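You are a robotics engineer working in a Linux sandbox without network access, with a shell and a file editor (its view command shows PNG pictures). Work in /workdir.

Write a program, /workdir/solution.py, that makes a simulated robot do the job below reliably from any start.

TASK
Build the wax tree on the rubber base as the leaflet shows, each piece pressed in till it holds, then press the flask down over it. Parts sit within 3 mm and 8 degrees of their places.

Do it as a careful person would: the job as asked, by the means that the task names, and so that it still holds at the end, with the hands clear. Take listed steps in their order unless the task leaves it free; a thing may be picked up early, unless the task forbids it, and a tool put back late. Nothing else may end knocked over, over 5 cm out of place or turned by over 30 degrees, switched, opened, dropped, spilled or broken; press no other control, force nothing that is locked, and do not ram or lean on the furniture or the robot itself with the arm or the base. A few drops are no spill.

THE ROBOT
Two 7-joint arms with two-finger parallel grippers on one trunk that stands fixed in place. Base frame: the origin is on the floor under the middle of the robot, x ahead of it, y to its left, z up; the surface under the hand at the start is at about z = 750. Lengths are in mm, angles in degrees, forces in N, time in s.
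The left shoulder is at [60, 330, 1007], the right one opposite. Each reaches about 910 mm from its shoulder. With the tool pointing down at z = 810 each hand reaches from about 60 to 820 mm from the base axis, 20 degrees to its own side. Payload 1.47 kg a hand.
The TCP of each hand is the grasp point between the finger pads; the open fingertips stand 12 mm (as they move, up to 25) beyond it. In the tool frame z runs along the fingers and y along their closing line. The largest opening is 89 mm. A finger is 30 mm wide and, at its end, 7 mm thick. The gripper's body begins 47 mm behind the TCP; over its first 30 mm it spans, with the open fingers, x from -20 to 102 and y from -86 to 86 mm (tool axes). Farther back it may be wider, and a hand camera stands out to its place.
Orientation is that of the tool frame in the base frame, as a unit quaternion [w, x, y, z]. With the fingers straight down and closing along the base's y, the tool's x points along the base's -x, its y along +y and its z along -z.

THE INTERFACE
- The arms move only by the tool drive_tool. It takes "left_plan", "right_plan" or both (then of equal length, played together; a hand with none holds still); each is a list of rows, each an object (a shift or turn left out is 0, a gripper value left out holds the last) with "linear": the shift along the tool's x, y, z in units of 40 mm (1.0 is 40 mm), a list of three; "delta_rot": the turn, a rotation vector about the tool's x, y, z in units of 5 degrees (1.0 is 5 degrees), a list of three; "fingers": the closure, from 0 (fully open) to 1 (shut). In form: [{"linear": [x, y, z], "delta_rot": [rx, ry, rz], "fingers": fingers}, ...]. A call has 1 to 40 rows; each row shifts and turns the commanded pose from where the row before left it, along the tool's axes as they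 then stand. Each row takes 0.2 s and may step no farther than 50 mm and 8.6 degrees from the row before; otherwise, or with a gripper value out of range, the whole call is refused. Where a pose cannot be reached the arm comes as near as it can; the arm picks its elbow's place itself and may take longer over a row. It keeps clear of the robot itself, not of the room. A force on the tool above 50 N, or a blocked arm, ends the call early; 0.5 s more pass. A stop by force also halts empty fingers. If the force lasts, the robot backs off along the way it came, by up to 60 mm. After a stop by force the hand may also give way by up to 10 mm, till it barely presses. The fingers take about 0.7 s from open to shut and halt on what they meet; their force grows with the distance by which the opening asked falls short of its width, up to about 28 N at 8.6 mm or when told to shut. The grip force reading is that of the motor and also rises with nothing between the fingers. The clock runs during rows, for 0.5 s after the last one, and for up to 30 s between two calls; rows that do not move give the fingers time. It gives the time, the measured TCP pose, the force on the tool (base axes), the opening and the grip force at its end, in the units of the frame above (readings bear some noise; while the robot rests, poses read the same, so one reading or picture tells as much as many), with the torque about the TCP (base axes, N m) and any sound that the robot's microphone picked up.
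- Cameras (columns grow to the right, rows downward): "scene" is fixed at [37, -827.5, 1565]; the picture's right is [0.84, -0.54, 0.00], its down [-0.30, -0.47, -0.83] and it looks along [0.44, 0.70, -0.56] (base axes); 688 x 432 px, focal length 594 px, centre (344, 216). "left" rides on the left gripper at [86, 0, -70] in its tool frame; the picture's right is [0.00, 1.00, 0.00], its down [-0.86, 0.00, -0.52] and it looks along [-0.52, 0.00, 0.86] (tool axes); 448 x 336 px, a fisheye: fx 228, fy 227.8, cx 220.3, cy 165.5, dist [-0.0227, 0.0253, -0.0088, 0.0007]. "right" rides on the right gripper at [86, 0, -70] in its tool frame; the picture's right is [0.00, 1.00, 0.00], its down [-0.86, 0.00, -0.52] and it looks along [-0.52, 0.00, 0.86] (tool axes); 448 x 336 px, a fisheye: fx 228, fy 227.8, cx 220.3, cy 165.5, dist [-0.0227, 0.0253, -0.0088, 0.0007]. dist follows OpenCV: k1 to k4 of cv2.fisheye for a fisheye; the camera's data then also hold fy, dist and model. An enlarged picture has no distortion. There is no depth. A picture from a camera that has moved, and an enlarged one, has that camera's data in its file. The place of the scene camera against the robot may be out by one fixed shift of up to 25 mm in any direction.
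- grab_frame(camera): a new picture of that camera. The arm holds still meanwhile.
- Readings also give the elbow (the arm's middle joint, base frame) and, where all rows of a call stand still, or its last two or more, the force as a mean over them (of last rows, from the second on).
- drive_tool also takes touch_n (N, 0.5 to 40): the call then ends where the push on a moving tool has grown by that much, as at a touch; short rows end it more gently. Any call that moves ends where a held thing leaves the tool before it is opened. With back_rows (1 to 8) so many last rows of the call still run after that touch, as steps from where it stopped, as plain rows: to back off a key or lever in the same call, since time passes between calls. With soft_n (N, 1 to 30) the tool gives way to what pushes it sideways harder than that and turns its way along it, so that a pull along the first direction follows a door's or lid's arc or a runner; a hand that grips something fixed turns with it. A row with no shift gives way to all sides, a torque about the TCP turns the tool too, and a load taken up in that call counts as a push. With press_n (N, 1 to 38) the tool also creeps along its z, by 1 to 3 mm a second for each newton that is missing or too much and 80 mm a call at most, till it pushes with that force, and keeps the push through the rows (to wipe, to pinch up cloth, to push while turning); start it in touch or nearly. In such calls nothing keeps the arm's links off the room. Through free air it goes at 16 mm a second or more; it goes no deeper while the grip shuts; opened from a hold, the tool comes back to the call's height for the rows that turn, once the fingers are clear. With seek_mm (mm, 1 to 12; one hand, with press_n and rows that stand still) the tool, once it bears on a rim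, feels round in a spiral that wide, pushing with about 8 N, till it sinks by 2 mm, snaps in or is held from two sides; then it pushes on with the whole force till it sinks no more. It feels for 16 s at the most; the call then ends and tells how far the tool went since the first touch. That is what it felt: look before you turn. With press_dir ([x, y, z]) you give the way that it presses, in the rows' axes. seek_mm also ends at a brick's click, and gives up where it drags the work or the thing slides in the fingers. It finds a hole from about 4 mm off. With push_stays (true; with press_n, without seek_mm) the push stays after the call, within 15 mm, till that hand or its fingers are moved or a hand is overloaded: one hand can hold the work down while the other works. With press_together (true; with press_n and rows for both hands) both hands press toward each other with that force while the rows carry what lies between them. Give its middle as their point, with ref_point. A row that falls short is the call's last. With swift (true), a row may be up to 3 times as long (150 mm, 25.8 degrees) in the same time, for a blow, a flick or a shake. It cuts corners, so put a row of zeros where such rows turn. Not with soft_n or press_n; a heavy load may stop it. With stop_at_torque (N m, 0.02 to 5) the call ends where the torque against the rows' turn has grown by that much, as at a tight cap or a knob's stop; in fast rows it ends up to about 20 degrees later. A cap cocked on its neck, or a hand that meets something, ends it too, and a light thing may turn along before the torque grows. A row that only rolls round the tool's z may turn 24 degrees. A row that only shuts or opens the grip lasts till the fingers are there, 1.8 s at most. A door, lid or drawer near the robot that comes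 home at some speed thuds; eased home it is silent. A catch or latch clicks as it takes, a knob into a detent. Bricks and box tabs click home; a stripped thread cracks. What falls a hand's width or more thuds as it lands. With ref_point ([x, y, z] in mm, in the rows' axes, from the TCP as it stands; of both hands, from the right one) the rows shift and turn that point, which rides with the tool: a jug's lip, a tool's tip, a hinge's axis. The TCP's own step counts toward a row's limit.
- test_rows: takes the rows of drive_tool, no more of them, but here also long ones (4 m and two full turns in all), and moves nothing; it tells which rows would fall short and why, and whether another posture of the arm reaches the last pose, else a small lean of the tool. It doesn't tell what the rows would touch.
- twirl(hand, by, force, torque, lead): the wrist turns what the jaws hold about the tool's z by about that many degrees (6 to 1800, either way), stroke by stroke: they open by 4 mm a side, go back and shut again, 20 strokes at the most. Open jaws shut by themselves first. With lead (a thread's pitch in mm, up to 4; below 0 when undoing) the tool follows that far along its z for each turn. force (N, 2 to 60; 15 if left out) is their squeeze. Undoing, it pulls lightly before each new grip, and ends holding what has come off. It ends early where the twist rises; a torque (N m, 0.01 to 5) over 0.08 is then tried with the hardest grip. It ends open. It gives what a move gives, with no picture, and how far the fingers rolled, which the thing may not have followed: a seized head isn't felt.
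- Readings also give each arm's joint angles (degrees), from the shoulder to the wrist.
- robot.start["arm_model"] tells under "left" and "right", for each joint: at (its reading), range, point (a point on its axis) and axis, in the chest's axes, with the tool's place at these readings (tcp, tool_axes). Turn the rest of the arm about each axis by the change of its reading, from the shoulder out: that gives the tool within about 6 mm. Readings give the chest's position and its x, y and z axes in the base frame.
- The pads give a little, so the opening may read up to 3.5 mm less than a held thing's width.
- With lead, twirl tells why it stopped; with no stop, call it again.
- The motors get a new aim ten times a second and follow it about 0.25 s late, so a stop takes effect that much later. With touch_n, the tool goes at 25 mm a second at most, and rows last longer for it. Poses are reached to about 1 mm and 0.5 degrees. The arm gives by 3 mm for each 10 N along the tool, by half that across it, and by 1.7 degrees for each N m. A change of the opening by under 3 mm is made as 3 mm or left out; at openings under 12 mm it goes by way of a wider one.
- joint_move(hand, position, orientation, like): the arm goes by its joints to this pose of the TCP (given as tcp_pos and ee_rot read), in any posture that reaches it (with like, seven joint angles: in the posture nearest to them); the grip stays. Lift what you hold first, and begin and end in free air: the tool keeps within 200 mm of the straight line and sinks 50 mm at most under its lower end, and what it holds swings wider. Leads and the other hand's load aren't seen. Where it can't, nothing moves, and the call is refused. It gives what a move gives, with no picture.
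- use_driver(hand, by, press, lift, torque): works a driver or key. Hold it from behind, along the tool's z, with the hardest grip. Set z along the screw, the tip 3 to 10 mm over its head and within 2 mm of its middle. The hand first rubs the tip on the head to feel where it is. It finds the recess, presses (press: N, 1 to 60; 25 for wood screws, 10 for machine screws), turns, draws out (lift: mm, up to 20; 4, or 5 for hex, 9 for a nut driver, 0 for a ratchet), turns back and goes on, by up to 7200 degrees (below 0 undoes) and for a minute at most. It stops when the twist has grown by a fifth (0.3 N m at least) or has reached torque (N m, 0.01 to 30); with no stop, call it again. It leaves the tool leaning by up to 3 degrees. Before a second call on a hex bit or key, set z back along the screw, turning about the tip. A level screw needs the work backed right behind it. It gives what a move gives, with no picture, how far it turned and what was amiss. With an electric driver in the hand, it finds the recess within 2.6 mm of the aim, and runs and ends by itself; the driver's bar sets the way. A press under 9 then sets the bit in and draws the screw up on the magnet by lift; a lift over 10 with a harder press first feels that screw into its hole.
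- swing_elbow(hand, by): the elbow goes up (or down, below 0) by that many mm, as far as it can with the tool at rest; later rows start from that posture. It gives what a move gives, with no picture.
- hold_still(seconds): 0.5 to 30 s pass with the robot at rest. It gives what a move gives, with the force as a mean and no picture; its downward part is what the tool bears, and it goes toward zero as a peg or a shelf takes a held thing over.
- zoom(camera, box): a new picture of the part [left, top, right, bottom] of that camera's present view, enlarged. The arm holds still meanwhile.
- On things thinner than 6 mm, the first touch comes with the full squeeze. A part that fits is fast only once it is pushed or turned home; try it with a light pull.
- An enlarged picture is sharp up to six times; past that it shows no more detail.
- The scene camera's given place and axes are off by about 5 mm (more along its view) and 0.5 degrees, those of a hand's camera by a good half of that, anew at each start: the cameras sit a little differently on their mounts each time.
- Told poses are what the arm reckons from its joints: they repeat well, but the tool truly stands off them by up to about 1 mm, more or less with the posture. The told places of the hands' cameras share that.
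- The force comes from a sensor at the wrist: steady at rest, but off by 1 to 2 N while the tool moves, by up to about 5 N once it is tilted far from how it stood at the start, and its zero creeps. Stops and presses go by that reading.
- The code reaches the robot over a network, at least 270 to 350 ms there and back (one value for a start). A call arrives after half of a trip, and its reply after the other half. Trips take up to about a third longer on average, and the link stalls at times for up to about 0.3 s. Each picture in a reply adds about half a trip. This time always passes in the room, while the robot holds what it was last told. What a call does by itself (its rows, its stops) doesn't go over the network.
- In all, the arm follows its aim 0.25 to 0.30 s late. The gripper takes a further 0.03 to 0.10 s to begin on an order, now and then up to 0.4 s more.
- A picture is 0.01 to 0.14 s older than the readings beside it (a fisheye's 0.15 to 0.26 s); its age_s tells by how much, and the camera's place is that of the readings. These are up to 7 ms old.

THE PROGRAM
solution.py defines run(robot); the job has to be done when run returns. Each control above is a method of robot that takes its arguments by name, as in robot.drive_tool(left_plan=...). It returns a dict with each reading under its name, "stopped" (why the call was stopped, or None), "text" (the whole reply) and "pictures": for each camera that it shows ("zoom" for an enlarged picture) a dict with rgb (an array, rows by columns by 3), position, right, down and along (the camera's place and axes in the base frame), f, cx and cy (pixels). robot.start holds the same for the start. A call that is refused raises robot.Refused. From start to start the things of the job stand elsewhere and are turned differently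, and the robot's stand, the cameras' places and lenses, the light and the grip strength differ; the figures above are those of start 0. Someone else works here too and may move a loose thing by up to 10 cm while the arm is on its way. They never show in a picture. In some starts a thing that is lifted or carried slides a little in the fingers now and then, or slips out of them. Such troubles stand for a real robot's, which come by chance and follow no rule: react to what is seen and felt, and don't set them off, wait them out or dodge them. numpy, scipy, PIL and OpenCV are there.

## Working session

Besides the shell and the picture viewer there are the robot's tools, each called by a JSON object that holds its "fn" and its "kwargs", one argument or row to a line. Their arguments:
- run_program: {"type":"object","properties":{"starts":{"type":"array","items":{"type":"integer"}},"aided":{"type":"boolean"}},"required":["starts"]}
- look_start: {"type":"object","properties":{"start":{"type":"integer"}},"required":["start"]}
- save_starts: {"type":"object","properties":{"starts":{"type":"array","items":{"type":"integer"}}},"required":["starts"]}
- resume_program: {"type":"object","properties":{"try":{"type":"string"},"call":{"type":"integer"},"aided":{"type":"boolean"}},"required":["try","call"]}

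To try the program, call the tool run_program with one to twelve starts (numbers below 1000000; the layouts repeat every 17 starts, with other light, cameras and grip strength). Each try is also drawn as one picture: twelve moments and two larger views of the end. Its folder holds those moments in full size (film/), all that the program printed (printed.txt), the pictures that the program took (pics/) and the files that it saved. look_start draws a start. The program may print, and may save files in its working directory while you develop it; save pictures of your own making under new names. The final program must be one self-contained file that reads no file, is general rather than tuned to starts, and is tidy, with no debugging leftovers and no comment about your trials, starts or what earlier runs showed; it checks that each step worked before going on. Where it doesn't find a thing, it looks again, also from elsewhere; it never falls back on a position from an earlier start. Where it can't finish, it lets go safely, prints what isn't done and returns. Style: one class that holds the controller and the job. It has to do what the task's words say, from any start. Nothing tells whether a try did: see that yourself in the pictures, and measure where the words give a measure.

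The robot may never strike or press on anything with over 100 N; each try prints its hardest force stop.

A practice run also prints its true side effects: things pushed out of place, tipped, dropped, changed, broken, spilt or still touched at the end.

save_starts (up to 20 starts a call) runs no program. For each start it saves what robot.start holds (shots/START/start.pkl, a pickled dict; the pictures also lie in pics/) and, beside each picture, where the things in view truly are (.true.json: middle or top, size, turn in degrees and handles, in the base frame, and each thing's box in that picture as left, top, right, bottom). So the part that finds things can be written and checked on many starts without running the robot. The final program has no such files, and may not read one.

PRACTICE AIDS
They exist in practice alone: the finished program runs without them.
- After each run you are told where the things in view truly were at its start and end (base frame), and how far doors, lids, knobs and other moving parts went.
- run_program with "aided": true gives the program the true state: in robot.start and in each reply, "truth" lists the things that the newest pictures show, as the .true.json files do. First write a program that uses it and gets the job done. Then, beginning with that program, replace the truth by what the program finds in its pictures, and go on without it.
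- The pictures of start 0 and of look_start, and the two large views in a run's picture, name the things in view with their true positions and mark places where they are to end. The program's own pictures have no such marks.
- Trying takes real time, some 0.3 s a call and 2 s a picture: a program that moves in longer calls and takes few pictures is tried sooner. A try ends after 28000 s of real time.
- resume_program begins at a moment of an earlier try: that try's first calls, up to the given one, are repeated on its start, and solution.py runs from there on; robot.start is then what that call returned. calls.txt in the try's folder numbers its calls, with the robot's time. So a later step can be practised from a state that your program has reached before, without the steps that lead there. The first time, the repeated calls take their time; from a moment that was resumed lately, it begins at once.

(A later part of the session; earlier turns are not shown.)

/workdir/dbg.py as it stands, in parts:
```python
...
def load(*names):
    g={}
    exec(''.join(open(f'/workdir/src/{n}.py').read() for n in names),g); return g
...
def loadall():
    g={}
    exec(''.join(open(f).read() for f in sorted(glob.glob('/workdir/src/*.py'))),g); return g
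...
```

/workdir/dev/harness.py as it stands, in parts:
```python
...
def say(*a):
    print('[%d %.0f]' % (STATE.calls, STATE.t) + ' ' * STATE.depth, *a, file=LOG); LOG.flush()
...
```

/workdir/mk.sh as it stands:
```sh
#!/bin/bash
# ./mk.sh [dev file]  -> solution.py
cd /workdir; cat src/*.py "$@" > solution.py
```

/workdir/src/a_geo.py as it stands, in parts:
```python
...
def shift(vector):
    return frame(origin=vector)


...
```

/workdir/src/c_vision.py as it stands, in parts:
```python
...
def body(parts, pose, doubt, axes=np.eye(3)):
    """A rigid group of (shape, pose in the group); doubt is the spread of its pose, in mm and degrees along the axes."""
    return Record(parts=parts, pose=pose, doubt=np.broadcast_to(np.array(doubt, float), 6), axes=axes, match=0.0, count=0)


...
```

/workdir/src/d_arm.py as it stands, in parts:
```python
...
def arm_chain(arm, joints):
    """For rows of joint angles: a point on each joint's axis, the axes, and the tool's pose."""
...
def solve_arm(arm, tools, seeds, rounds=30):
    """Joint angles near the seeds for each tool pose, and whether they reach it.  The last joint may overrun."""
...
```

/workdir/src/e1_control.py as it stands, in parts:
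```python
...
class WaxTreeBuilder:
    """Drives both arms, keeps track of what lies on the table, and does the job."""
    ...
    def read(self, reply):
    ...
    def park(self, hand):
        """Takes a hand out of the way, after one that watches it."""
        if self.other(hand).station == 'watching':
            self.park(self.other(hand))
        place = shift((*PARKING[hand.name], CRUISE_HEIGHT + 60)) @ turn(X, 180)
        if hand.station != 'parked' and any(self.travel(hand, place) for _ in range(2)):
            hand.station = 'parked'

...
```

```bash
cd /workdir; for n in 69 71; do head -6 runs/055_start$n/log2.txt | cut -c1-200; head -4 runs/055_start$n/calls.txt; ls runs/055_start$n/pics | head -5; done; grep -l "blocked" runs/0[45]*/log.txt | xargs grep -H blocked | cut -c1-120 | tail -20
```

```text
1 joint_move l [518.9, 270.0, 1081.0] o88.9 F[0.3, 0.1, -0.1] M[-0.02, 0.06, -0.02] E[ 121  488 1252] J[  94  -36  -71  104  -23   81 -144] 
2 joint_move l [506.9, 279.5, 1091.7] o88.9 F[0.4, 0.2, -0.1] M[-0.04, 0.06, -0.03] E[ 101  480 1260] J[  87  -34  -67  105  -18   81 -147] 
3 joint_move r [587.8, -179.8, 983.5] o88.9 F[0.3, 0.0, -0.3] M[0.0, 0.01, 0.01] E[  95 -321 1302] J[ 22  -3  -5 130 -26  21  38] 
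4 drive_tool r [587.7, -180.0, 974.2] o88.9 F[0.5, 0.2, -0.3] M[-0.02, 0.03, -0.02] E[  99 -319 1301] J[ 22  -2  -5 131 -28  20  40] 
5 zoom 
6 drive_tool r [587.7, -180.0, 974.0] o19.6 F[0.3, 0.1, -0.3] M[-0.03, 0.01, -0.01] E[  99 -319 1301] J[ 22  -2  -5 131 -28  20  41] 
1 2.7 s joint_move
2 5.2 s joint_move
3 9.7 s joint_move
4 11.2 s drive_tool
000_left.json
000_left.png
000_right.json
000_right.png
000_scene.json
1 drive_tool l [554.8, 328.5, 1032.6] o88.8 F[0.5, 0.1, 0.4] M[-0.02, 0.08, 0.0] E[ 166  495 1230] J[ 107  -42  -81   99  -41   88 -149] 
2 joint_move l [474.4, 401.4, 1089.0] o88.8 F[0.6, 0.0, 0.0] M[0.01, 0.1, -0.03] E[  77  527 1230] J[  80  -44  -66  103  -27   94 -102] 
3 drive_tool l [474.3, 281.2, 1088.9] o88.8 F[0.6, -0.1, 0.2] M[0.02, 0.09, -0.02] E[ 100  499 1248] J[ 87 -39 -63 107 -22  87 -91] 
4 joint_move l [336.3, 275.5, 1170.7] o88.8 F[1.0, -0.4, 0.6] M[0.1, 0.17, -0.02] E[-101  414 1242] J[ 24 -47 -13 125   1  86 -54] 
5 joint_move l [330.0, 328.7, 1024.3] o88.8 F[0.3, -0.4, 0.3] M[0.06, 0.06, 0.0] E[ -57  157 1220] J[-48 -52  32 141  25  87 -28] 
6 drive_tool l [329.8, 370.2, 1026.0] o88.8 F[0.6, -0.2, 0.0] M[0.04, 0.1, 0.01] E[ -43  166 1233] J[-50 -49  28 141  21  84 -32] 
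1 1.4 s drive_tool
2 4.2 s joint_move
3 6.4 s drive_tool
4 8.7 s joint_move
000_left.json
000_left.png
000_right.json
000_right.png
000_scene.json
runs/041_start10/log.txt:[124 284] !! stopped joint_move stopped (left hand): the arm was blocked; the commanded pose is
runs/041_start10/log.txt:[125 286] !! stopped joint_move stopped (left hand): the arm was blocked; the commanded pose is
runs/046_start49/log.txt:[1 2]  !! stopped joint_move stopped (left hand): the arm was blocked; the commanded pose is no
runs/046_start49/log.txt:[2 4]  !! stopped joint_move stopped (left hand): the arm was blocked; the commanded pose is no
runs/049_start7/log.txt:[107 248]   !! stopped drive_tool stopped in row 3 (left hand): the arm was blocked (forearm on 
runs/052_start3/log.txt:[175 398]  !! stopped drive_tool stopped in row 10 (left hand): the arm was blocked; the command
runs/052_start3/log.txt:[176 400]  !! stopped drive_tool stopped in row 3 (left hand): the arm was blocked; the commande
runs/052_start3/log.txt:[177 401]   !! stopped drive_tool stopped in row 1 (left hand): the arm was blocked (forearm on 
runs/052_start3/log.txt:[179 406]  !! stopped drive_tool stopped in row 4 (left hand): the arm was blocked (forearm on s
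runs/052_start3/log.txt:[180 408]   !! stopped drive_tool stopped in row 3 (left hand): the arm was blocked (forearm on 
runs/055_start69/log.txt:[1 3]  !! stopped joint_move stopped (left hand): the arm was blocked; the commanded pose is no
runs/055_start69/log.txt:[2 5]  !! stopped joint_move stopped (left hand): the arm was blocked; the commanded pose is no
runs/055_start71/log.txt:[2 4]  !! stopped joint_move stopped (left hand): the arm was blocked; the commanded pose is no
```

```bash
cd /workdir; sed -n 62,180p src/d_arm.py
```

```text
    least = np.full(len(tools), most)
    for index, tool in enumerate(np.float32(tools)):
        local = (points - tool[:3, 3]) @ tool[:3, :3]
        local[:, 1] = np.abs(local[:, 1])
        near = (local[:, 2] < 25 + most) & (local[:, 1] < opening / 2 + 60 + most) & (np.abs(local[:, 0] - 25) < 91 + most)
        if near.any():
            beyond = np.abs(local[near, None] - middles) - halves
            distance = np.linalg.norm(np.maximum(beyond, 0), axis=2) + np.minimum(beyond.max(axis=2), 0)
            least[index] = min(most, distance.min())
    return least


def hand_corners(tools, opening, first=0):
    """The corners of the hand's boxes, from the given box on, for each tool pose."""
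    corners = np.vstack([box_corners((low[0], -high[1], low[2]), high) for low, high in gripper_boxes(opening)[first:]])
    return corners @ tools[:, :3, :3].transpose(0, 2, 1) + tools[:, None, :3, 3]


def grip_pose(spot, closing, pointing, opening, depth, across=0.0):
    """The tool pose that has the spot between the pads: so deep behind the tips, so far off their middle."""
    pointing = unit(pointing - closing * (pointing @ closing))
    side = np.cross(closing, pointing)
    return frame(np.c_[side, closing, pointing], spot - across * side - (fingertip(opening) - depth) * pointing)


def gaze_pose(eye, azimuth, elevation):
    """The tool pose that puts the hand's camera at a place, upright and looking down by the elevation."""
    return shift(eye) @ turn(Z, azimuth) @ turn(Y, elevation) @ frame(np.c_[-Y, -Z, X]) @ inverse(CAMERA)


def rows_through(poses, step):
    """The rows of a plan that leads along straight lines from the first pose through the others, so many mm at a time."""
    rows = []
    for pose, target in zip(poses, poses[1:]):
        change = difference(pose, target)
        count = int(max(np.linalg.norm(change[:3]) / step, np.linalg.norm(change[3:]) / 7)) + 1
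        for done in range(count):
            along, about = (change / count).reshape(2, 3) @ nudged(pose, change * done / count)[:3, :3]
            rows.append({'linear': (along / 40).tolist(), 'delta_rot': (about / 5).tolist()})
    return rows


def read_arm(start, side):
    model = start['arm_model'][side]
    chest = frame(np.array(start['chest axes']).T, start['chest position'])
    axes = np.array(model['axis']) @ chest[:3, :3].T
    limits = np.array(model['range']) + [20, -20]
    limits[1], limits[3], limits[5, 0] = (-100, 100), (28, 172), 3
    return Record(zero=np.array(model['at']), limits=limits, points=apply(chest, model['point']),
                  axes=axes / np.linalg.norm(axes, axis=1)[:, None],
                  tool=chest @ frame(Rotation.from_matrix(np.array(model['tool_axes']).T).as_matrix(), model['tcp']))


def arm_chain(arm, joints):
    """For rows of joint angles: a point on each joint's axis, the axes, and the tool's pose."""
    count = len(joints)
    rotation, origin = np.tile(np.eye(3), (count, 1, 1)), np.zeros((count, 3))
    points, axes = np.zeros((2, count, 7, 3))
    for k, angle in enumerate(np.radians(joints - arm.zero).T):
        points[:, k], axes[:, k] = rotation @ arm.points[k] + origin, rotation @ arm.axes[k]
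        cross = np.cross(np.eye(3), arm.axes[k])
        rotation = rotation @ (np.eye(3) + np.sin(angle)[:, None, None] * cross
                               + (1 - np.cos(angle))[:, None, None] * (cross @ cross))
        origin = points[:, k] - rotation @ arm.points[k]
    tools = np.tile(np.eye(4), (count, 1, 1))
    tools[:, :3, :3], tools[:, :3, 3] = rotation @ arm.tool[:3, :3], rotation @ arm.tool[:3, 3] + origin
    return points, axes, tools


def arm_balls(arm, joints):
    """For rows of joint angles the middles of balls that enclose the arm and its hand, and their radii."""
    points, _, tools = arm_chain(arm, joints)
    links = [np.linspace(points[:, start], points[:, end], 5, axis=1) for start, end in ((1, 3), (3, 4))]
    hand = HAND_BALLS[:, :3] @ tools[:, :3, :3].transpose(0, 2, 1) + tools[:, None, :3, 3]
    return np.concatenate([*links, hand], axis=1), np.r_[[75] * 10, HAND_BALLS[:, 3]]


def solve_arm(arm, tools, seeds, rounds=30):
    """Joint angles near the seeds for each tool pose, and whether they reach it.  The last joint may overrun."""
    joints = np.array(seeds, float)
    freedom = np.array([1, 1, 0.3, 1, 1, 1])
    for _ in range(rounds):
        points, axes, now = arm_chain(arm, joints)
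        miss = np.c_[tools[:, :3, 3] - now[:, :3, 3], 250 * (tools[:, :3, 2] - now[:, :3, 2])]
        slope = np.concatenate([np.cross(axes, now[:, None, :3, 3] - points),
                                250 * np.cross(axes, now[:, None, :3, 2])], axis=2)[:, :6] * freedom[:, None]
        step = np.linalg.solve(slope @ slope.transpose(0, 2, 1) + 100 * np.eye(6), slope @ miss[..., None])[..., 0]
        step = np.degrees(step) * freedom
        joints[:, :6] += step * np.minimum(1, 20 / (np.abs(step).max(axis=1, keepdims=True) + 1e-9))
        joints[:, :6] = np.clip(joints[:, :6], *arm.limits[:6].T)
    _, axes, now = arm_chain(arm, joints)
    have, want = now[:, :3, 0], tools[:, :3, 0]
    joints[:, 6] += np.degrees(np.arctan2(np.sum(np.cross(have, want) * axes[:, 6], axis=1), np.sum(have * want, axis=1)))
    return joints, np.linalg.norm(miss, axis=1) < 2


def ease(arm, joints, wall):
    """How comfortable postures are: about the degrees left to the nearest limit, less near the table, the wall or a shoulder."""
    points = arm_chain(arm, joints)[0]
    margin = np.minimum(joints - arm.limits[:, 0], arm.limits[:, 1] - joints).min(axis=1)
    elbow, wrist = points[:, 3], points[:, 5]
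    own, other = (np.linalg.norm(wrist[:, :2] - arm.points[0, :2] * [1, side], axis=1) for side in (1, -1))
    room = np.min([elbow[:, 2] - 1050, wrist[:, 2] - TABLE - 95, wall - ELBOW_ROOM - elbow[:, 1], wall - 95 - wrist[:, 1],
                   own - 150, other - 280], axis=0)
    return np.minimum(np.minimum(margin, room / 2), 25) - 0.02 * (np.abs(joints[:, 2]) + np.abs(joints[:, 4]))


def postures(arm, tools, wall):
    """The most comfortable elbow-up posture for each tool pose, and its ease (far below zero if out of reach)."""
    toward = tools[:, :3, 3] - 200 * tools[:, :3, 2] - arm.points[0]
    bearing = np.sign(arm.axes[0, 2]) * np.degrees(np.arctan2(toward[:, 1], toward[:, 0]))
    starts = np.array([(-0.6 * swivel, 10, swivel, 110, roll, 40, 0) for swivel in (-45, 0, 45) for roll in (-70, 0, 70)])
    seeds = starts + bearing[:, None, None] * np.eye(7)[0]
    joints, reached = solve_arm(arm, np.repeat(tools, len(starts), axis=0), seeds.reshape(-1, 7))
    joints[:, 6] = wrapped(joints[:, 6])
    comfort = np.where(reached, ease(arm, joints, wall), -1000).reshape(len(tools), -1)
    return joints.reshape(len(tools), -1, 7)[np.arange(len(tools)), comfort.argmax(axis=1)], comfort.max(axis=1)
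```

{"fn": "save_starts", "kwargs": {
  "starts": [69,71,49,52,54]
}}

```text
shots/69: start.pkl, pics/000_scene.true.json, pics/000_right.true.json, pics/000_left.true.json
shots/71: start.pkl, pics/000_scene.true.json, pics/000_right.true.json, pics/000_left.true.json
shots/49: start.pkl, pics/000_scene.true.json, pics/000_right.true.json, pics/000_left.true.json
shots/52: start.pkl, pics/000_scene.true.json, pics/000_right.true.json, pics/000_left.true.json
shots/54: start.pkl, pics/000_scene.true.json, pics/000_right.true.json, pics/000_left.true.json
```

```bash
cd /workdir; ls shots; cat > /tmp/s.py <<'E'
import pickle,glob,numpy as np
for d in sorted(glob.glob('shots/*'),key=lambda d:int(d.split('/')[1])):
    s=pickle.load(open(d+'/start.pkl','rb'))
    print(d[6:], *['%s %s E%s J%s'%(h[0],np.int32(s[h+'_tcp_pos']),np.int32(s[h+'_elbow']),np.int32(s[h+'_joint angles'])) for h in ('left','right')])
E
python3 /tmp/s.py; for n in 52 54; do head -3 runs/051_start$n/log2.txt | cut -c1-200; done; head -4 runs/046_start49/log2.txt; grep -m1 survey runs/055_start69/log.txt runs/046_start49/log.txt
```

```text
0
1
10
11
12
13
14
15
16
2
3
30
33
34
4
49
5
52
54
6
69
7
71
8
9
0 l [ 401  231 1073] E[   5  388 1294] J[  36  -25  -15  122   -6   81 -157] r [ 444 -127  993] E[  75 -331 1304] J[  41   -7  -13  120   -2   66 -150]
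1 l [ 409  215 1098] E[  17  378 1298] J[  36  -21  -14  116   -5   85 -156] r [ 359 -155 1096] E[  38 -428 1286] J[  64  -28  -25  119  -11   86 -137]
2 l [ 441  236 1030] E[  67  441 1282] J[  72  -27  -48  122  -20   77 -147] r [ 443 -134 1029] E[  74 -349 1303] J[  54  -10  -25  116   -4   72 -148]
3 l [ 365  140 1097] E[  39  410 1293] J[  61  -25  -22  117   -9   85 -138] r [ 370 -130 1077] E[  42 -403 1295] J[  60  -23  -22  119   -8   82 -138]
4 l [ 375  111 1071] E[  33  367 1301] J[  44  -18   -8  118   -2   80 -142] r [ 376 -268 1084] E[  40 -512 1242] J[  73  -45  -40  123  -27   93 -139]
5 l [ 438  149 1069] E[  58  347 1304] J[  40  -12  -13  112   -2   79 -152] r [ 435 -158 1055] E[  94 -416 1289] J[  85  -22  -50  115  -17   79 -139]
6 l [ 363  144 1098] E[  37  415 1291] J[  61  -26  -22  118   -9   85 -138] r [ 427 -176 1070] E[  88 -433 1284] J[  83  -26  -48  115  -19   83 -139]
7 l [ 394  242 1092] E[  -2  392 1291] J[  35  -26  -15  120   -7   84 -158] r [ 428 -175 1017] E[  87 -429 1286] J[  82  -25  -50  123  -20   74 -139]
8 l [ 441  138 1006] E[  67  338 1304] J[  40   -9  -12  120   -2   68 -151] r [ 394 -240 1072] E[  57 -491 1256] J[  76  -39  -42  122  -25   88 -138]
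9 l [ 463  225 1002] E[  87  422 1289] J[  79  -22  -56  122  -19   71 -148] r [ 375 -112 1066] E[  45 -383 1298] J[  57  -19  -19  119   -6   79 -139]
10 l [ 428  174 1072] E[  44  359 1303] J[  39  -15  -14  115   -3   80 -153] r [ 416 -201 1086] E[  76 -453 1277] J[  80  -30  -45  115  -21   87 -139]
11 l [ 423  310 1021] E[  19  445 1278] J[  54  -31  -41  128  -20   76 -157] r [ 389  -46 1054] E[  62 -323 1305] J[  36   -8    4  112    0   76 -139]
12 l [ 462  210 1010] E[  86  409 1293] J[  77  -20  -54  121  -17   71 -149] r [ 418 -198 1043] E[  79 -458 1275] J[  81  -31  -48  122  -23   80 -138]
13 l [ 422  326 1030] E[  18  193 1268] J[-57 -35  45 127  24  79 157] r [456 -74 991] E[ 101 -303 1299] J[  28    0    3  113    0   67 -147]
14 l [ 363  146 1104] E[  35  413 1292] J[  60  -26  -22  117   -9   87 -139] r [ 368 -132 1114] E[  39 -395 1297] J[  57  -22  -19  113   -7   87 -140]
15 l [ 372  121 1078] E[  46  395 1297] J[  60  -21  -21  118   -8   82 -138] r [ 423 -187 1037] E[  82 -443 1280] J[  81  -28  -48  122  -21   78 -139]
16 l [ 369  130 1079] E[  42  403 1295] J[  61  -23  -22  119   -8   82 -138] r [ 424 -184 1023] E[  84 -440 1282] J[  81  -27  -49  123  -21   76 -139]
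30 l [ 393  243 1061] E[  -5  395 1289] J[  35  -27  -16  126   -7   80 -157] r [ 446 -121 1037] E[  75 -331 1303] J[  42   -7  -13  113   -2   74 -150]
33 l [ 426  179 1041] E[  42  362 1301] J[  39  -16  -14  121   -4   75 -153] r [ 399 -234 1097] E[  63 -481 1262] J[  77  -37  -42  117  -24   91 -139]
34 l [ 452  250 1014] E[  44  367 1302] J[  36  -16  -22  124   -6   70 -162] r [ 449 -114 1005] E[  79 -320 1304] J[  31   -6   -2  117    0   68 -150]
49 l [496 197 995] E[ 128  409 1285] J[ 101  -20  -76  115  -21   70 -146] r [ 395 -241 1098] E[  59 -486 1259] J[  77  -38  -41  118  -24   92 -139]
52 l [ 440  143 1039] E[  63  342 1304] J[  40  -11  -12  116   -2   74 -151] r [ 430 -170 1005] E[  89 -424 1288] J[  82  -24  -51  124  -19   72 -139]
54 l [ 417  201 1040] E[  86  470 1267] J[  84  -34  -50  122  -25   81 -136] r [ 447 -116 1029] E[  76 -326 1304] J[  37   -7   -7  114   -1   72 -150]
69 l [564 231 989] E[ 205  462 1231] J[ 122  -40  -90  101  -40   81 -140] r [ 409 -214 1047] E[  70 -472 1267] J[  78  -34  -46  123  -24   82 -138]
71 l [ 554  343 1032] E[ 163  501 1228] J[ 105  -42  -80   99  -42   88 -150] r [ 365 -139 1090] E[  35 -407 1292] J[  59  -24  -21  119   -8   84 -139]
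1 joint_move l [378.2, 253.2, 1077.2] o88.9 F[0.1, -0.1, 0.1] M[0.02, 0.01, -0.01] E[ -42  202 1255] J[ -41  -41   33  127   28   89 -107] 
2 joint_move l [330.1, 328.5, 1024.9] o88.9 F[0.1, -0.1, -0.1] M[0.01, 0.03, 0.0] E[ -56  157 1219] J[-48 -52  32 141  25  87 -28] 
3 drive_tool l [329.9, 370.1, 1024.9] o88.9 F[-0.2, 0.1, -0.1] M[-0.02, -0.01, -0.01] E[ -42  165 1234] J[-50 -49  29 141  21  84 -32] 
1 joint_move l [330.3, 328.3, 1024.9] o88.7 F[-0.1, 0.0, -0.1] M[-0.01, -0.03, 0.01] E[ -56  157 1220] J[-48 -52  32 141  25  87 -28] 
2 drive_tool l [329.0, 370.4, 1024.8] o88.7 F[-0.1, -0.4, -0.1] M[0.06, -0.01, 0.0] E[ -45  165 1232] J[-50 -49  28 141  21  84 -32] 
3 joint_move r [587.8, -180.2, 983.4] o88.7 F[-0.1, 0.1, -0.4] M[-0.02, -0.05, -0.01] E[  95 -320 1302] J[ 19  -3  -2 130 -27  21  39] 
1 joint_move l [476.5, 225.8, 1013.9] o88.8 F[0.0, 0.1, 0.0] M[-0.02, 0.01, -0.01] 
2 joint_move l [467.9, 235.7, 1023.6] o88.8 F[0.0, -0.1, -0.1] M[0.0, 0.0, 0.0] 
3 joint_move r [588.0, -180.0, 984.0] o88.8 F[0.2, -0.1, -0.1] M[0.0, 0.02, 0.01] 
4 drive_tool r [588.2, -180.5, 973.4] o88.8 F[0.0, -0.3, 0.0] M[0.01, 0.01, 0.02] 
runs/055_start69/log.txt:[37 58] survey None missing 0 wall 588 front 736 (225s)
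runs/046_start49/log.txt:[37 56] survey None missing 0 wall 538 front 671 (196s)
```

```bash
cd /workdir; cat > t_first.py <<'E'
from dbg import *
import sys
G=loadall(); globals().update(G)
class Fake:
    class Refused(Exception): pass
    def __init__(s,start): s.start=start; s.worst=0; s.n=0
    def out(s,h,J):
        P,_,T=arm_chain(h.arm,np.linspace(h.joints,J,21)); s.worst=max(s.worst,P[:,3,1].max()); s.n+=1
        s.log.append('%s e%.0f'%(np.int32(J[:3]),P[:,3,1].max()))
        return {'stopped':None,f'{h.name}_tcp_pos':T[-1,:3,3],f'{h.name}_ee_rot':np.roll(Rotation.from_matrix(T[-1,:3,:3]).as_quat(),1),f'{h.name}_joint angles':J,f'{h.name}_opening':88.8}
    def joint_move(s,hand,position,orientation,like): return s.out(s.b.hands[0],np.array(like))
for d in sorted(glob.glob('shots/*'),key=lambda d:int(d.split('/')[1])):
    st=pickle.load(open(d+'/start.pkl','rb')); r=Fake(st); r.log=[]; b=r.b=WaxTreeBuilder(r); h=b.hands[0]
    def glide(hand,*t,**k):
        b.read(r.out(hand,solve_arm(hand.arm,t[-1][None],[hand.joints])[0][0])); return True
    b.glide=glide
    e0=arm_chain(h.arm,h.joints[None])[0][0,3,1]
    j0=np.int32(h.joints[:3]); b.park(h)
    print(d[6:],j0,'e0 %.0f (%.0f) worst +%.0f'%(e0,st['left_elbow'][1],r.worst-e0),r.n,*r.log if '-v' in sys.argv else '')
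E
PYTHONPATH=.:$PYTHONPATH python3 t_first.py -v | cut -c1-220
```

```text
0 [ 36 -25 -15] e0 388 (388) worst +0 2 [-51 -54  34] e388 [-58 -52  33] e143
1 [ 36 -21 -14] e0 378 (378) worst +0 2 [-51 -54  34] e378 [-58 -52  33] e144
2 [ 72 -27 -48] e0 441 (442) worst +3 2 [-51 -54  34] e445 [-58 -52  33] e143
3 [ 61 -25 -22] e0 410 (410) worst +2 2 [-51 -54  34] e411 [-58 -52  33] e144
4 [ 44 -18  -8] e0 367 (367) worst +2 2 [-51 -54  34] e369 [-58 -52  33] e143
5 [ 40 -12 -13] e0 346 (347) worst +4 3 [-43 -42  33] e351 [-51 -54  34] e194 [-58 -52  33] e144
6 [ 61 -26 -22] e0 415 (415) worst +1 2 [-51 -54  34] e416 [-58 -52  33] e144
7 [ 35 -26 -15] e0 391 (392) worst +0 2 [-51 -54  34] e391 [-58 -52  33] e143
8 [ 40  -9 -12] e0 338 (338) worst +11 2 [-51 -54  34] e349 [-58 -52  33] e143
9 [ 79 -22 -56] e0 422 (422) worst +5 4 [  0 -34   0] e426 [-54 -47  31] e331 [-51 -54  34] e164 [-58 -52  33] e143
10 [ 39 -15 -14] e0 359 (359) worst +3 2 [-51 -54  34] e362 [-58 -52  33] e143
11 [ 54 -31 -41] e0 447 (446) worst +0 2 [-51 -54  34] e447 [-58 -52  33] e144
12 [ 77 -20 -54] e0 409 (409) worst +0 5 [  6 -22  -1] e409 [  0 -32   0] e338 [-52 -46  31] e331 [-51 -54  34] e169 [-58 -52  33] e144
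13 [-57 -35  45] e0 193 (193) worst +0 2 [-51 -54  34] e193 [-58 -52  33] e143
14 [ 60 -26 -22] e0 414 (413) worst +1 2 [-51 -54  34] e415 [-58 -52  33] e144
15 [ 60 -21 -21] e0 395 (395) worst +4 2 [-51 -54  34] e400 [-58 -52  33] e144
16 [ 61 -23 -22] e0 404 (404) worst +3 2 [-51 -54  34] e406 [-58 -52  33] e144
30 [ 35 -27 -16] e0 395 (395) worst +0 2 [-51 -54  34] e395 [-58 -52  33] e144
33 [ 39 -16 -14] e0 362 (362) worst +2 2 [-51 -54  34] e364 [-58 -52  33] e143
34 [ 36 -16 -22] e0 367 (367) worst +1 2 [-51 -54  34] e369 [-58 -52  33] e144
49 [101 -20 -76] e0 410 (410) worst +4 5 [  4 -18  -1] e414 [  1 -29   0] e335 [-53 -43  31] e332 [-51 -54  34] e178 [-58 -52  33] e143
52 [ 40 -11 -12] e0 343 (343) worst +5 3 [-42 -42  34] e348 [-51 -54  34] e197 [-58 -52  33] e144
54 [ 84 -34 -50] e0 471 (470) worst +5 2 [-51 -54  34] e475 [-58 -52  33] e144
69 [122 -40 -90] e0 463 (462) worst +38 5 [  2 -37  -1] e501 [-47 -49  18] e338 [-68 -52  28] e179 [-51 -54  34] e144 [-58 -52  33] e144
71 [105 -42 -80] e0 501 (501) worst +26 6 [107 -42 -80] e501 [-62 -57  13] e528 [-63 -58  14] e129 [-74 -57  25] e124 [-51 -54  34] e143 [-58 -52  33] e143
```

```bash
cd /workdir; cat > dev/first.py <<'E'

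def experiment(b):
    for h in b.hands[:1]:
        say('start', np.int32(h.joints), b.robot.start['left_elbow'])
        try:
            r = b.read(b.robot.swing_elbow(hand=h.name, by=150)); say(np.int32(h.joints), r['left_elbow'], r['stopped'], r['text'][:200])
        except b.robot.Refused as e: say('refused')
        b.park(h)
    b.tree = body([], shift([500, 100, 750]), 0)
E
./mk.sh dev/harness.py dev/first.py
```

```text
(no output)
```

{"fn": "run_program", "kwargs": {
  "starts": [69,71,49,4,13,54],
  "aided": true
}}

```text
start 69: the program ran to its end; ended at 22 s after 10 calls; force stops 0; side effects: none; picture: runs/057_start69/film.png
truly, at the start (base frame, mm): rubber sprue base middle [613.0, 169.0, 762.0], turned -175.0 degrees; wax stem middle [457.0, 143.0, 756.0], turned 16.0 degrees; red wax tier middle [544.0, 441.0, 785.0], turned -12.0 degrees; wax band middle [485.0, 24.0, 772.0], turned -90.0 degrees; wax band middle [525.0, -24.0, 772.0], turned -90.0 degrees; wax band middle [565.0, 24.0, 772.0], turned -90.0 degrees; wax band middle [605.0, -24.0, 772.0], turned -90.0 degrees; wax band middle [645.0, 24.0, 772.0], turned -90.0 degrees; yellow wax tier middle [691.0, 422.0, 773.0], turned -85.0 degrees; wax signet middle [542.0, -68.0, 753.0], turned 125.0 degrees; wax signet middle [420.0, 0.0, 753.0], turned 148.0 degrees; wax signet middle [622.0, 81.0, 753.0], turned -172.0 degrees; wax signet middle [501.0, -143.0, 753.0], turned -3.0 degrees; wax signet middle [595.0, -178.0, 753.0], turned 14.0 degrees; wax dome middle [510.0, 146.0, 754.0], turned -5.0 degrees; perforated flask middle [674.0, -183.0, 794.0], turned -179.0 degrees
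truly, at the end (base frame, mm): rubber sprue base middle [613.0, 169.0, 762.0], turned -175.0 degrees; wax stem middle [457.0, 143.0, 756.0], turned 16.0 degrees; red wax tier middle [544.0, 441.0, 785.0], turned -12.0 degrees; wax band middle [485.0, 24.0, 772.0], turned -90.0 degrees; wax band middle [525.0, -24.0, 772.0], turned -90.0 degrees; wax band middle [565.0, 24.0, 772.0], turned -90.0 degrees; wax band middle [605.0, -24.0, 772.0], turned -90.0 degrees; wax band middle [645.0, 24.0, 772.0], turned -90.0 degrees; yellow wax tier middle [691.0, 422.0, 773.0], turned -85.0 degrees; wax signet middle [542.0, -68.0, 753.0], turned 125.0 degrees; wax signet middle [420.0, 0.0, 753.0], turned 148.0 degrees; wax signet middle [622.0, 81.0, 753.0], turned -172.0 degrees; wax signet middle [501.0, -143.0, 753.0], turned -3.0 degrees; wax signet middle [595.0, -178.0, 753.0], turned 14.0 degrees; wax dome middle [510.0, 146.0, 754.0], turned -5.0 degrees; perforated flask middle [674.0, -183.0, 794.0], turned -179.0 degrees

start 71: the program ran to its end; ended at 23 s after 11 calls; force stops 0; side effects: none; picture: runs/057_start71/film.png
truly, at the start (base frame, mm): rubber sprue base middle [655.0, 166.0, 762.0], turned -7.0 degrees; wax stem middle [627.0, 263.0, 756.0], turned -87.0 degrees; red wax tier middle [456.0, 454.0, 778.0], turned -132.0 degrees; wax band middle [435.0, 74.0, 772.0], turned -90.0 degrees; wax band middle [475.0, 26.0, 772.0], turned -90.0 degrees; wax band middle [515.0, 74.0, 772.0], turned -90.0 degrees; wax band middle [555.0, 26.0, 772.0], turned -90.0 degrees; wax band middle [595.0, 74.0, 772.0], turned -90.0 degrees; yellow wax tier middle [475.0, 275.0, 773.0], turned -91.0 degrees; wax signet middle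 [380.0, -58.0, 753.0], turned 74.0 degrees; wax signet middle [699.0, -199.0, 753.0], turned 83.0 degrees; wax signet middle [384.0, 187.0, 753.0], turned -139.0 degrees; wax signet middle [515.0, -27.0, 753.0], turned 111.0 degrees; wax signet middle [672.0, 0.0, 753.0], turned -35.0 degrees; wax dome middle [694.0, 316.0, 754.0], turned 32.0 degrees; perforated flask middle [633.0, -89.0, 794.0], turned 146.0 degrees
truly, at the end (base frame, mm): rubber sprue base middle [655.0, 166.0, 762.0], turned -7.0 degrees; wax stem middle [627.0, 263.0, 756.0], turned -87.0 degrees; red wax tier middle [456.0, 454.0, 778.0], turned -132.0 degrees; wax band middle [435.0, 74.0, 772.0], turned -90.0 degrees; wax band middle [475.0, 26.0, 772.0], turned -90.0 degrees; wax band middle [515.0, 74.0, 772.0], turned -90.0 degrees; wax band middle [555.0, 26.0, 772.0], turned -90.0 degrees; wax band middle [595.0, 74.0, 772.0], turned -90.0 degrees; yellow wax tier middle [475.0, 275.0, 773.0], turned -91.0 degrees; wax signet middle [380.0, -58.0, 753.0], turned 74.0 degrees; wax signet middle [699.0, -199.0, 753.0], turned 83.0 degrees; wax signet middle [384.0, 187.0, 753.0], turned -139.0 degrees; wax signet middle [515.0, -27.0, 753.0], turned 111.0 degrees; wax signet middle [672.0, 0.0, 753.0], turned -35.0 degrees; wax dome middle [694.0, 316.0, 754.0], turned 32.0 degrees; perforated flask middle [633.0, -89.0, 794.0], turned 146.0 degrees

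start 49: the program ran to its end; ended at 20 s after 10 calls; force stops 0; side effects: none; picture: runs/057_start49/film.png
truly, at the start (base frame, mm): rubber sprue base middle [377.0, 83.0, 762.0], turned -158.0 degrees; wax stem middle [662.0, 105.0, 756.0], turned 82.0 degrees; red wax tier middle [504.0, 150.0, 778.0], turned -93.0 degrees; wax band middle [353.0, -25.0, 772.0], turned -90.0 degrees; wax band middle [393.0, -73.0, 772.0], turned -90.0 degrees; wax band middle [433.0, -25.0, 772.0], turned -90.0 degrees; wax band middle [473.0, -73.0, 772.0], turned -90.0 degrees; wax band middle [513.0, -25.0, 772.0], turned -90.0 degrees; yellow wax tier middle [310.0, 267.0, 773.0], turned -31.0 degrees; wax signet middle [376.0, -188.0, 753.0], turned 30.0 degrees; wax signet middle [514.0, 64.0, 753.0], turned -56.0 degrees; wax signet middle [461.0, -178.0, 753.0], turned 86.0 degrees; wax signet middle [640.0, -19.0, 753.0], turned -141.0 degrees; wax signet middle [603.0, 178.0, 753.0], turned 108.0 degrees; wax dome middle [642.0, 245.0, 754.0], turned 89.0 degrees; perforated flask middle [605.0, -233.0, 794.0], turned 24.0 degrees
truly, at the end (base frame, mm): rubber sprue base middle [377.0, 83.0, 762.0], turned -158.0 degrees; wax stem middle [662.0, 105.0, 756.0], turned 82.0 degrees; red wax tier middle [504.0, 150.0, 778.0], turned -93.0 degrees; wax band middle [353.0, -25.0, 772.0], turned -90.0 degrees; wax band middle [393.0, -73.0, 772.0], turned -90.0 degrees; wax band middle [433.0, -25.0, 772.0], turned -90.0 degrees; wax band middle [473.0, -73.0, 772.0], turned -90.0 degrees; wax band middle [513.0, -25.0, 772.0], turned -90.0 degrees; yellow wax tier middle [310.0, 267.0, 773.0], turned -31.0 degrees; wax signet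 middle [376.0, -188.0, 753.0], turned 30.0 degrees; wax signet middle [514.0, 64.0, 753.0], turned -56.0 degrees; wax signet middle [461.0, -178.0, 753.0], turned 86.0 degrees; wax signet middle [640.0, -19.0, 753.0], turned -141.0 degrees; wax signet middle [603.0, 178.0, 753.0], turned 108.0 degrees; wax dome middle [642.0, 245.0, 754.0], turned 89.0 degrees; perforated flask middle [605.0, -233.0, 794.0], turned 24.0 degrees

start 4: the program ran to its end; ended at 14 s after 7 calls; force stops 0; side effects: none; picture: runs/057_start4/film.png
truly, at the start (base frame, mm): rubber sprue base middle [628.0, 33.0, 762.0], turned -95.0 degrees; wax stem middle [429.0, 141.0, 756.0], turned -71.0 degrees; red wax tier middle [416.0, 213.0, 778.0], turned 101.0 degrees; wax band middle [488.0, -70.0, 772.0], turned -95.0 degrees; wax band middle [523.0, -122.0, 772.0], turned -95.0 degrees; wax band middle [568.0, -78.0, 772.0], turned -95.0 degrees; wax band middle [603.0, -129.0, 772.0], turned -95.0 degrees; wax band middle [647.0, -85.0, 772.0], turned -95.0 degrees; yellow wax tier middle [659.0, 360.0, 778.0], turned 12.0 degrees; wax signet middle [432.0, 62.0, 753.0], turned -54.0 degrees; wax signet middle [517.0, 113.0, 753.0], turned 95.0 degrees; wax signet middle [537.0, 11.0, 753.0], turned -30.0 degrees; wax signet middle [461.0, -268.0, 753.0], turned -35.0 degrees; wax signet middle [736.0, 98.0, 753.0], turned 84.0 degrees; wax dome middle [473.0, -196.0, 754.0], turned 137.0 degrees; perforated flask middle [650.0, -259.0, 794.0], turned -138.0 degrees
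truly, at the end (base frame, mm): rubber sprue base middle [628.0, 33.0, 762.0], turned -95.0 degrees; wax stem middle [429.0, 141.0, 756.0], turned -71.0 degrees; red wax tier middle [416.0, 213.0, 778.0], turned 101.0 degrees; wax band middle [488.0, -70.0, 772.0], turned -95.0 degrees; wax band middle [523.0, -122.0, 772.0], turned -95.0 degrees; wax band middle [568.0, -78.0, 772.0], turned -95.0 degrees; wax band middle [603.0, -129.0, 772.0], turned -95.0 degrees; wax band middle [647.0, -85.0, 772.0], turned -95.0 degrees; yellow wax tier middle [659.0, 360.0, 778.0], turned 12.0 degrees; wax signet middle [432.0, 62.0, 753.0], turned -54.0 degrees; wax signet middle [517.0, 113.0, 753.0], turned 95.0 degrees; wax signet middle [537.0, 11.0, 753.0], turned -30.0 degrees; wax signet middle [461.0, -268.0, 753.0], turned -35.0 degrees; wax signet middle [736.0, 98.0, 753.0], turned 84.0 degrees; wax dome middle [473.0, -196.0, 754.0], turned 137.0 degrees; perforated flask middle [650.0, -259.0, 794.0], turned -138.0 degrees

start 13: the program ran to its end; ended at 16 s after 7 calls; force stops 0; side effects: none; picture: runs/057_start13/film.png
truly, at the start (base frame, mm): rubber sprue base middle [655.0, 221.0, 762.0], turned 94.0 degrees; wax stem middle [684.0, 131.0, 756.0], turned 131.0 degrees; red wax tier middle [624.0, 387.0, 792.0], turned -10.0 degrees; wax band middle [535.0, 74.0, 772.0], turned -90.0 degrees; wax band middle [575.0, 26.0, 772.0], turned -90.0 degrees; wax band middle [615.0, 74.0, 772.0], turned -90.0 degrees; wax band middle [655.0, 26.0, 772.0], turned -90.0 degrees; wax band middle [695.0, 74.0, 772.0], turned -90.0 degrees; yellow wax tier middle [739.0, 353.0, 780.0], turned 55.0 degrees; wax signet middle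 [556.0, 175.0, 753.0], turned 124.0 degrees; wax signet middle [702.0, -142.0, 753.0], turned 1.0 degrees; wax signet middle [702.0, -47.0, 753.0], turned 170.0 degrees; wax signet middle [748.0, 201.0, 753.0], turned 84.0 degrees; wax signet middle [469.0, 117.0, 753.0], turned 120.0 degrees; wax dome middle [501.0, 233.0, 754.0], turned 6.0 degrees; perforated flask middle [545.0, -95.0, 794.0], turned 33.0 degrees
truly, at the end (base frame, mm): rubber sprue base middle [655.0, 221.0, 762.0], turned 94.0 degrees; wax stem middle [684.0, 131.0, 756.0], turned 131.0 degrees; red wax tier middle [624.0, 387.0, 792.0], turned -10.0 degrees; wax band middle [535.0, 74.0, 772.0], turned -90.0 degrees; wax band middle [575.0, 26.0, 772.0], turned -90.0 degrees; wax band middle [615.0, 74.0, 772.0], turned -90.0 degrees; wax band middle [655.0, 26.0, 772.0], turned -90.0 degrees; wax band middle [695.0, 74.0, 772.0], turned -90.0 degrees; yellow wax tier middle [739.0, 353.0, 780.0], turned 55.0 degrees; wax signet middle [556.0, 175.0, 753.0], turned 124.0 degrees; wax signet middle [702.0, -142.0, 753.0], turned 1.0 degrees; wax signet middle [702.0, -47.0, 753.0], turned 170.0 degrees; wax signet middle [748.0, 201.0, 753.0], turned 84.0 degrees; wax signet middle [469.0, 117.0, 753.0], turned 120.0 degrees; wax dome middle [501.0, 233.0, 754.0], turned 6.0 degrees; perforated flask middle [545.0, -95.0, 794.0], turned 33.0 degrees

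start 54: the program ran to its end; ended at 15 s after 7 calls; force stops 0; side effects: none; picture: runs/057_start54/film.png
truly, at the start (base frame, mm): rubber sprue base middle [655.0, 166.0, 762.0], turned -7.0 degrees; wax stem middle [627.0, 263.0, 756.0], turned -87.0 degrees; red wax tier middle [456.0, 454.0, 778.0], turned -132.0 degrees; wax band middle [435.0, 74.0, 772.0], turned -90.0 degrees; wax band middle [475.0, 26.0, 772.0], turned -90.0 degrees; wax band middle [515.0, 74.0, 772.0], turned -90.0 degrees; wax band middle [555.0, 26.0, 772.0], turned -90.0 degrees; wax band middle [595.0, 74.0, 772.0], turned -90.0 degrees; yellow wax tier middle [475.0, 275.0, 773.0], turned -91.0 degrees; wax signet middle [380.0, -58.0, 753.0], turned 74.0 degrees; wax signet middle [699.0, -199.0, 753.0], turned 83.0 degrees; wax signet middle [384.0, 187.0, 753.0], turned -139.0 degrees; wax signet middle [515.0, -27.0, 753.0], turned 111.0 degrees; wax signet middle [672.0, 0.0, 753.0], turned -35.0 degrees; wax dome middle [694.0, 317.0, 754.0], turned 32.0 degrees; perforated flask middle [633.0, -89.0, 794.0], turned 146.0 degrees
truly, at the end (base frame, mm): rubber sprue base middle [655.0, 166.0, 762.0], turned -7.0 degrees; wax stem middle [627.0, 263.0, 756.0], turned -87.0 degrees; red wax tier middle [456.0, 454.0, 778.0], turned -132.0 degrees; wax band middle [435.0, 74.0, 772.0], turned -90.0 degrees; wax band middle [475.0, 26.0, 772.0], turned -90.0 degrees; wax band middle [515.0, 74.0, 772.0], turned -90.0 degrees; wax band middle [555.0, 26.0, 772.0], turned -90.0 degrees; wax band middle [595.0, 74.0, 772.0], turned -90.0 degrees; yellow wax tier middle [475.0, 275.0, 773.0], turned -91.0 degrees; wax signet middle [380.0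, -58.0, 753.0], turned 74.0 degrees; wax signet middle [699.0, -199.0, 753.0], turned 83.0 degrees; wax signet middle [384.0, 187.0, 753.0], turned -139.0 degrees; wax signet middle [515.0, -27.0, 753.0], turned 111.0 degrees; wax signet middle [672.0, 0.0, 753.0], turned -35.0 degrees; wax dome middle [694.0, 317.0, 754.0], turned 32.0 degrees; perforated flask middle [633.0, -89.0, 794.0], turned 146.0 degrees
```

```bash
cd /workdir; for n in 69 71 49 4 13 54; do echo "-- $n"; cut -c1-230 runs/057_start$n/log.txt | head -5; head -3 runs/057_start$n/log2.txt | sed 's/ o[0-9].*E/ E/'; done
```

```text
-- 69
[0 0] start [ 122  -40  -90  101  -40   81 -140] [205.0, 462.1, 1231.2]
[1 2] [ 137  -13 -121  103  -12   69 -160] [160.9, 361.1, 1285.1] None time_s: 1.6
left_tcp_pos: [564.4, 231.8, 989.5]
left_ee_rot: [0.0, -0.001, 1.0, -0.002]
left_contact_force: [0.0, -0.3, -0.1]
1 swing_elbow l [564.4, 231.8, 989.5] E[ 160  361 1285] J[ 137  -13 -121  103  -12   69 -160] 
2 joint_move l [505.5, 229.6, 1080.1] E[  81  330 1303] J[   2   -6   -1  107   23   79 -161] 
3 joint_move l [461.3, 193.6, 1122.4] E[  30  332 1303] J[   2  -15   -1  113   32   81 -143] 
-- 71
[0 0] start [ 105  -42  -80   99  -42   88 -150] [163.1, 501.0, 1228.0]
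[1 2] [ 108  -10 -105  102  -10   75 -173] [129.1, 375.0, 1293.0] None time_s: 1.5
left_tcp_pos: [554.5, 343.6, 1032.1]
left_ee_rot: [0.0, -0.001, 1.0, 0.0]
left_contact_force: [0.6, -0.1, 0.9]
1 swing_elbow l [554.5, 343.6, 1032.1] E[ 129  375 1293] J[ 108  -10 -105  102  -10   75 -173] 
2 drive_tool l [554.6, 328.2, 1032.0] E[ 129  374 1292] J[ 110  -10 -104  102  -10   75 -171] 
3 joint_move l [498.1, 241.8, 1092.6] E[  66  330 1305] J[   1   -8   -1  108   22   79 -163] 
-- 49
[0 0] start [ 101  -20  -76  115  -21   70 -146] [128.9, 409.9, 1285.0]
[1 1] [  81   -7  -61  116   -7   67 -157] [103.1, 352.0, 1301.0] None time_s: 1.4
left_tcp_pos: [496.4, 197.5, 994.9]
left_ee_rot: [0.001, 0.0, 1.0, 0.0]
left_contact_force: [-0.1, 0.1, 0.1]
1 swing_elbow l [496.4, 197.5, 994.9] E[ 103  352 1301] J[  81   -7  -61  116   -7   67 -157] 
2 joint_move l [462.2, 230.0, 1044.8] E[  46  333 1304] J[   8  -12   -1  118   14   75 -155] 
3 joint_move l [427.6, 243.9, 1091.5] E[  -4  332 1297] J[   1  -22    0  121   20   80 -140] 
-- 4
[0 0] start [  44  -18   -8  118   -2   80 -142] [33.8, 367.0, 1301.1]
[1 1] [  44  -18   -8  118   -2   80 -142] [33.8, 367.0, 1301.1] None time_s: 1.0
left_tcp_pos: [375.5, 111.2, 1071.7]
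left_ee_rot: [0.0, 0.0, 1.0, 0.0]
left_contact_force: [0.0, 0.1, -0.1]
1 swing_elbow l [375.5, 111.2, 1071.7] E[  33  367 1301] J[  44  -18   -8  118   -2   80 -142] 
2 joint_move l [329.4, 328.5, 1024.6] E[ -56  157 1219] J[-48 -52  32 141  25  87 -28] 
3 drive_tool l [330.3, 369.6, 1025.7] E[ -44  165 1233] J[-50 -49  29 141  21  84 -32] 
-- 13
[0 0] start [-57 -35  45 127  24  79 157] [18.0, 193.0, 1268.0]
[1 2] [-26 -24  22 128   9  74 171] [-1.1, 278.0, 1294.1] None time_s: 1.5
left_tcp_pos: [422.7, 326.7, 1030.7]
left_ee_rot: [0.0, 0.001, 1.0, 0.001]
left_contact_force: [0.0, -0.3, 0.4]
1 swing_elbow l [422.7, 326.7, 1030.7] E[  -1  278 1294] J[-26 -24  22 128   9  74 171] 
2 joint_move l [329.3, 329.0, 1024.3] E[ -56  157 1218] J[-48 -52  32 141  25  87 -28] 
3 drive_tool l [330.5, 369.9, 1025.9] E[ -41  167 1233] J[-50 -49  29 141  21  84 -32] 
-- 54
[0 0] start [  84  -34  -50  122  -25   81 -136] [86.1, 470.0, 1267.9]
[1 2] [  57  -23  -31  124  -12   76 -148] [42.9, 408.0, 1293.9] None time_s: 1.5
left_tcp_pos: [417.2, 201.4, 1040.4]
left_ee_rot: [0.001, -0.001, 1.0, 0.001]
left_contact_force: [0.1, -0.1, 0.0]
1 swing_elbow l [417.2, 201.4, 1040.4] E[  42  408 1293] J[  57  -23  -31  124  -12   76 -148] 
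2 joint_move l [329.4, 328.9, 1024.2] E[ -56  156 1220] J[-48 -52  32 141  25  87 -28] 
3 drive_tool l [330.4, 370.2, 1025.8] E[ -43  167 1233] J[-50 -49  28 141  21  84 -32] 
```

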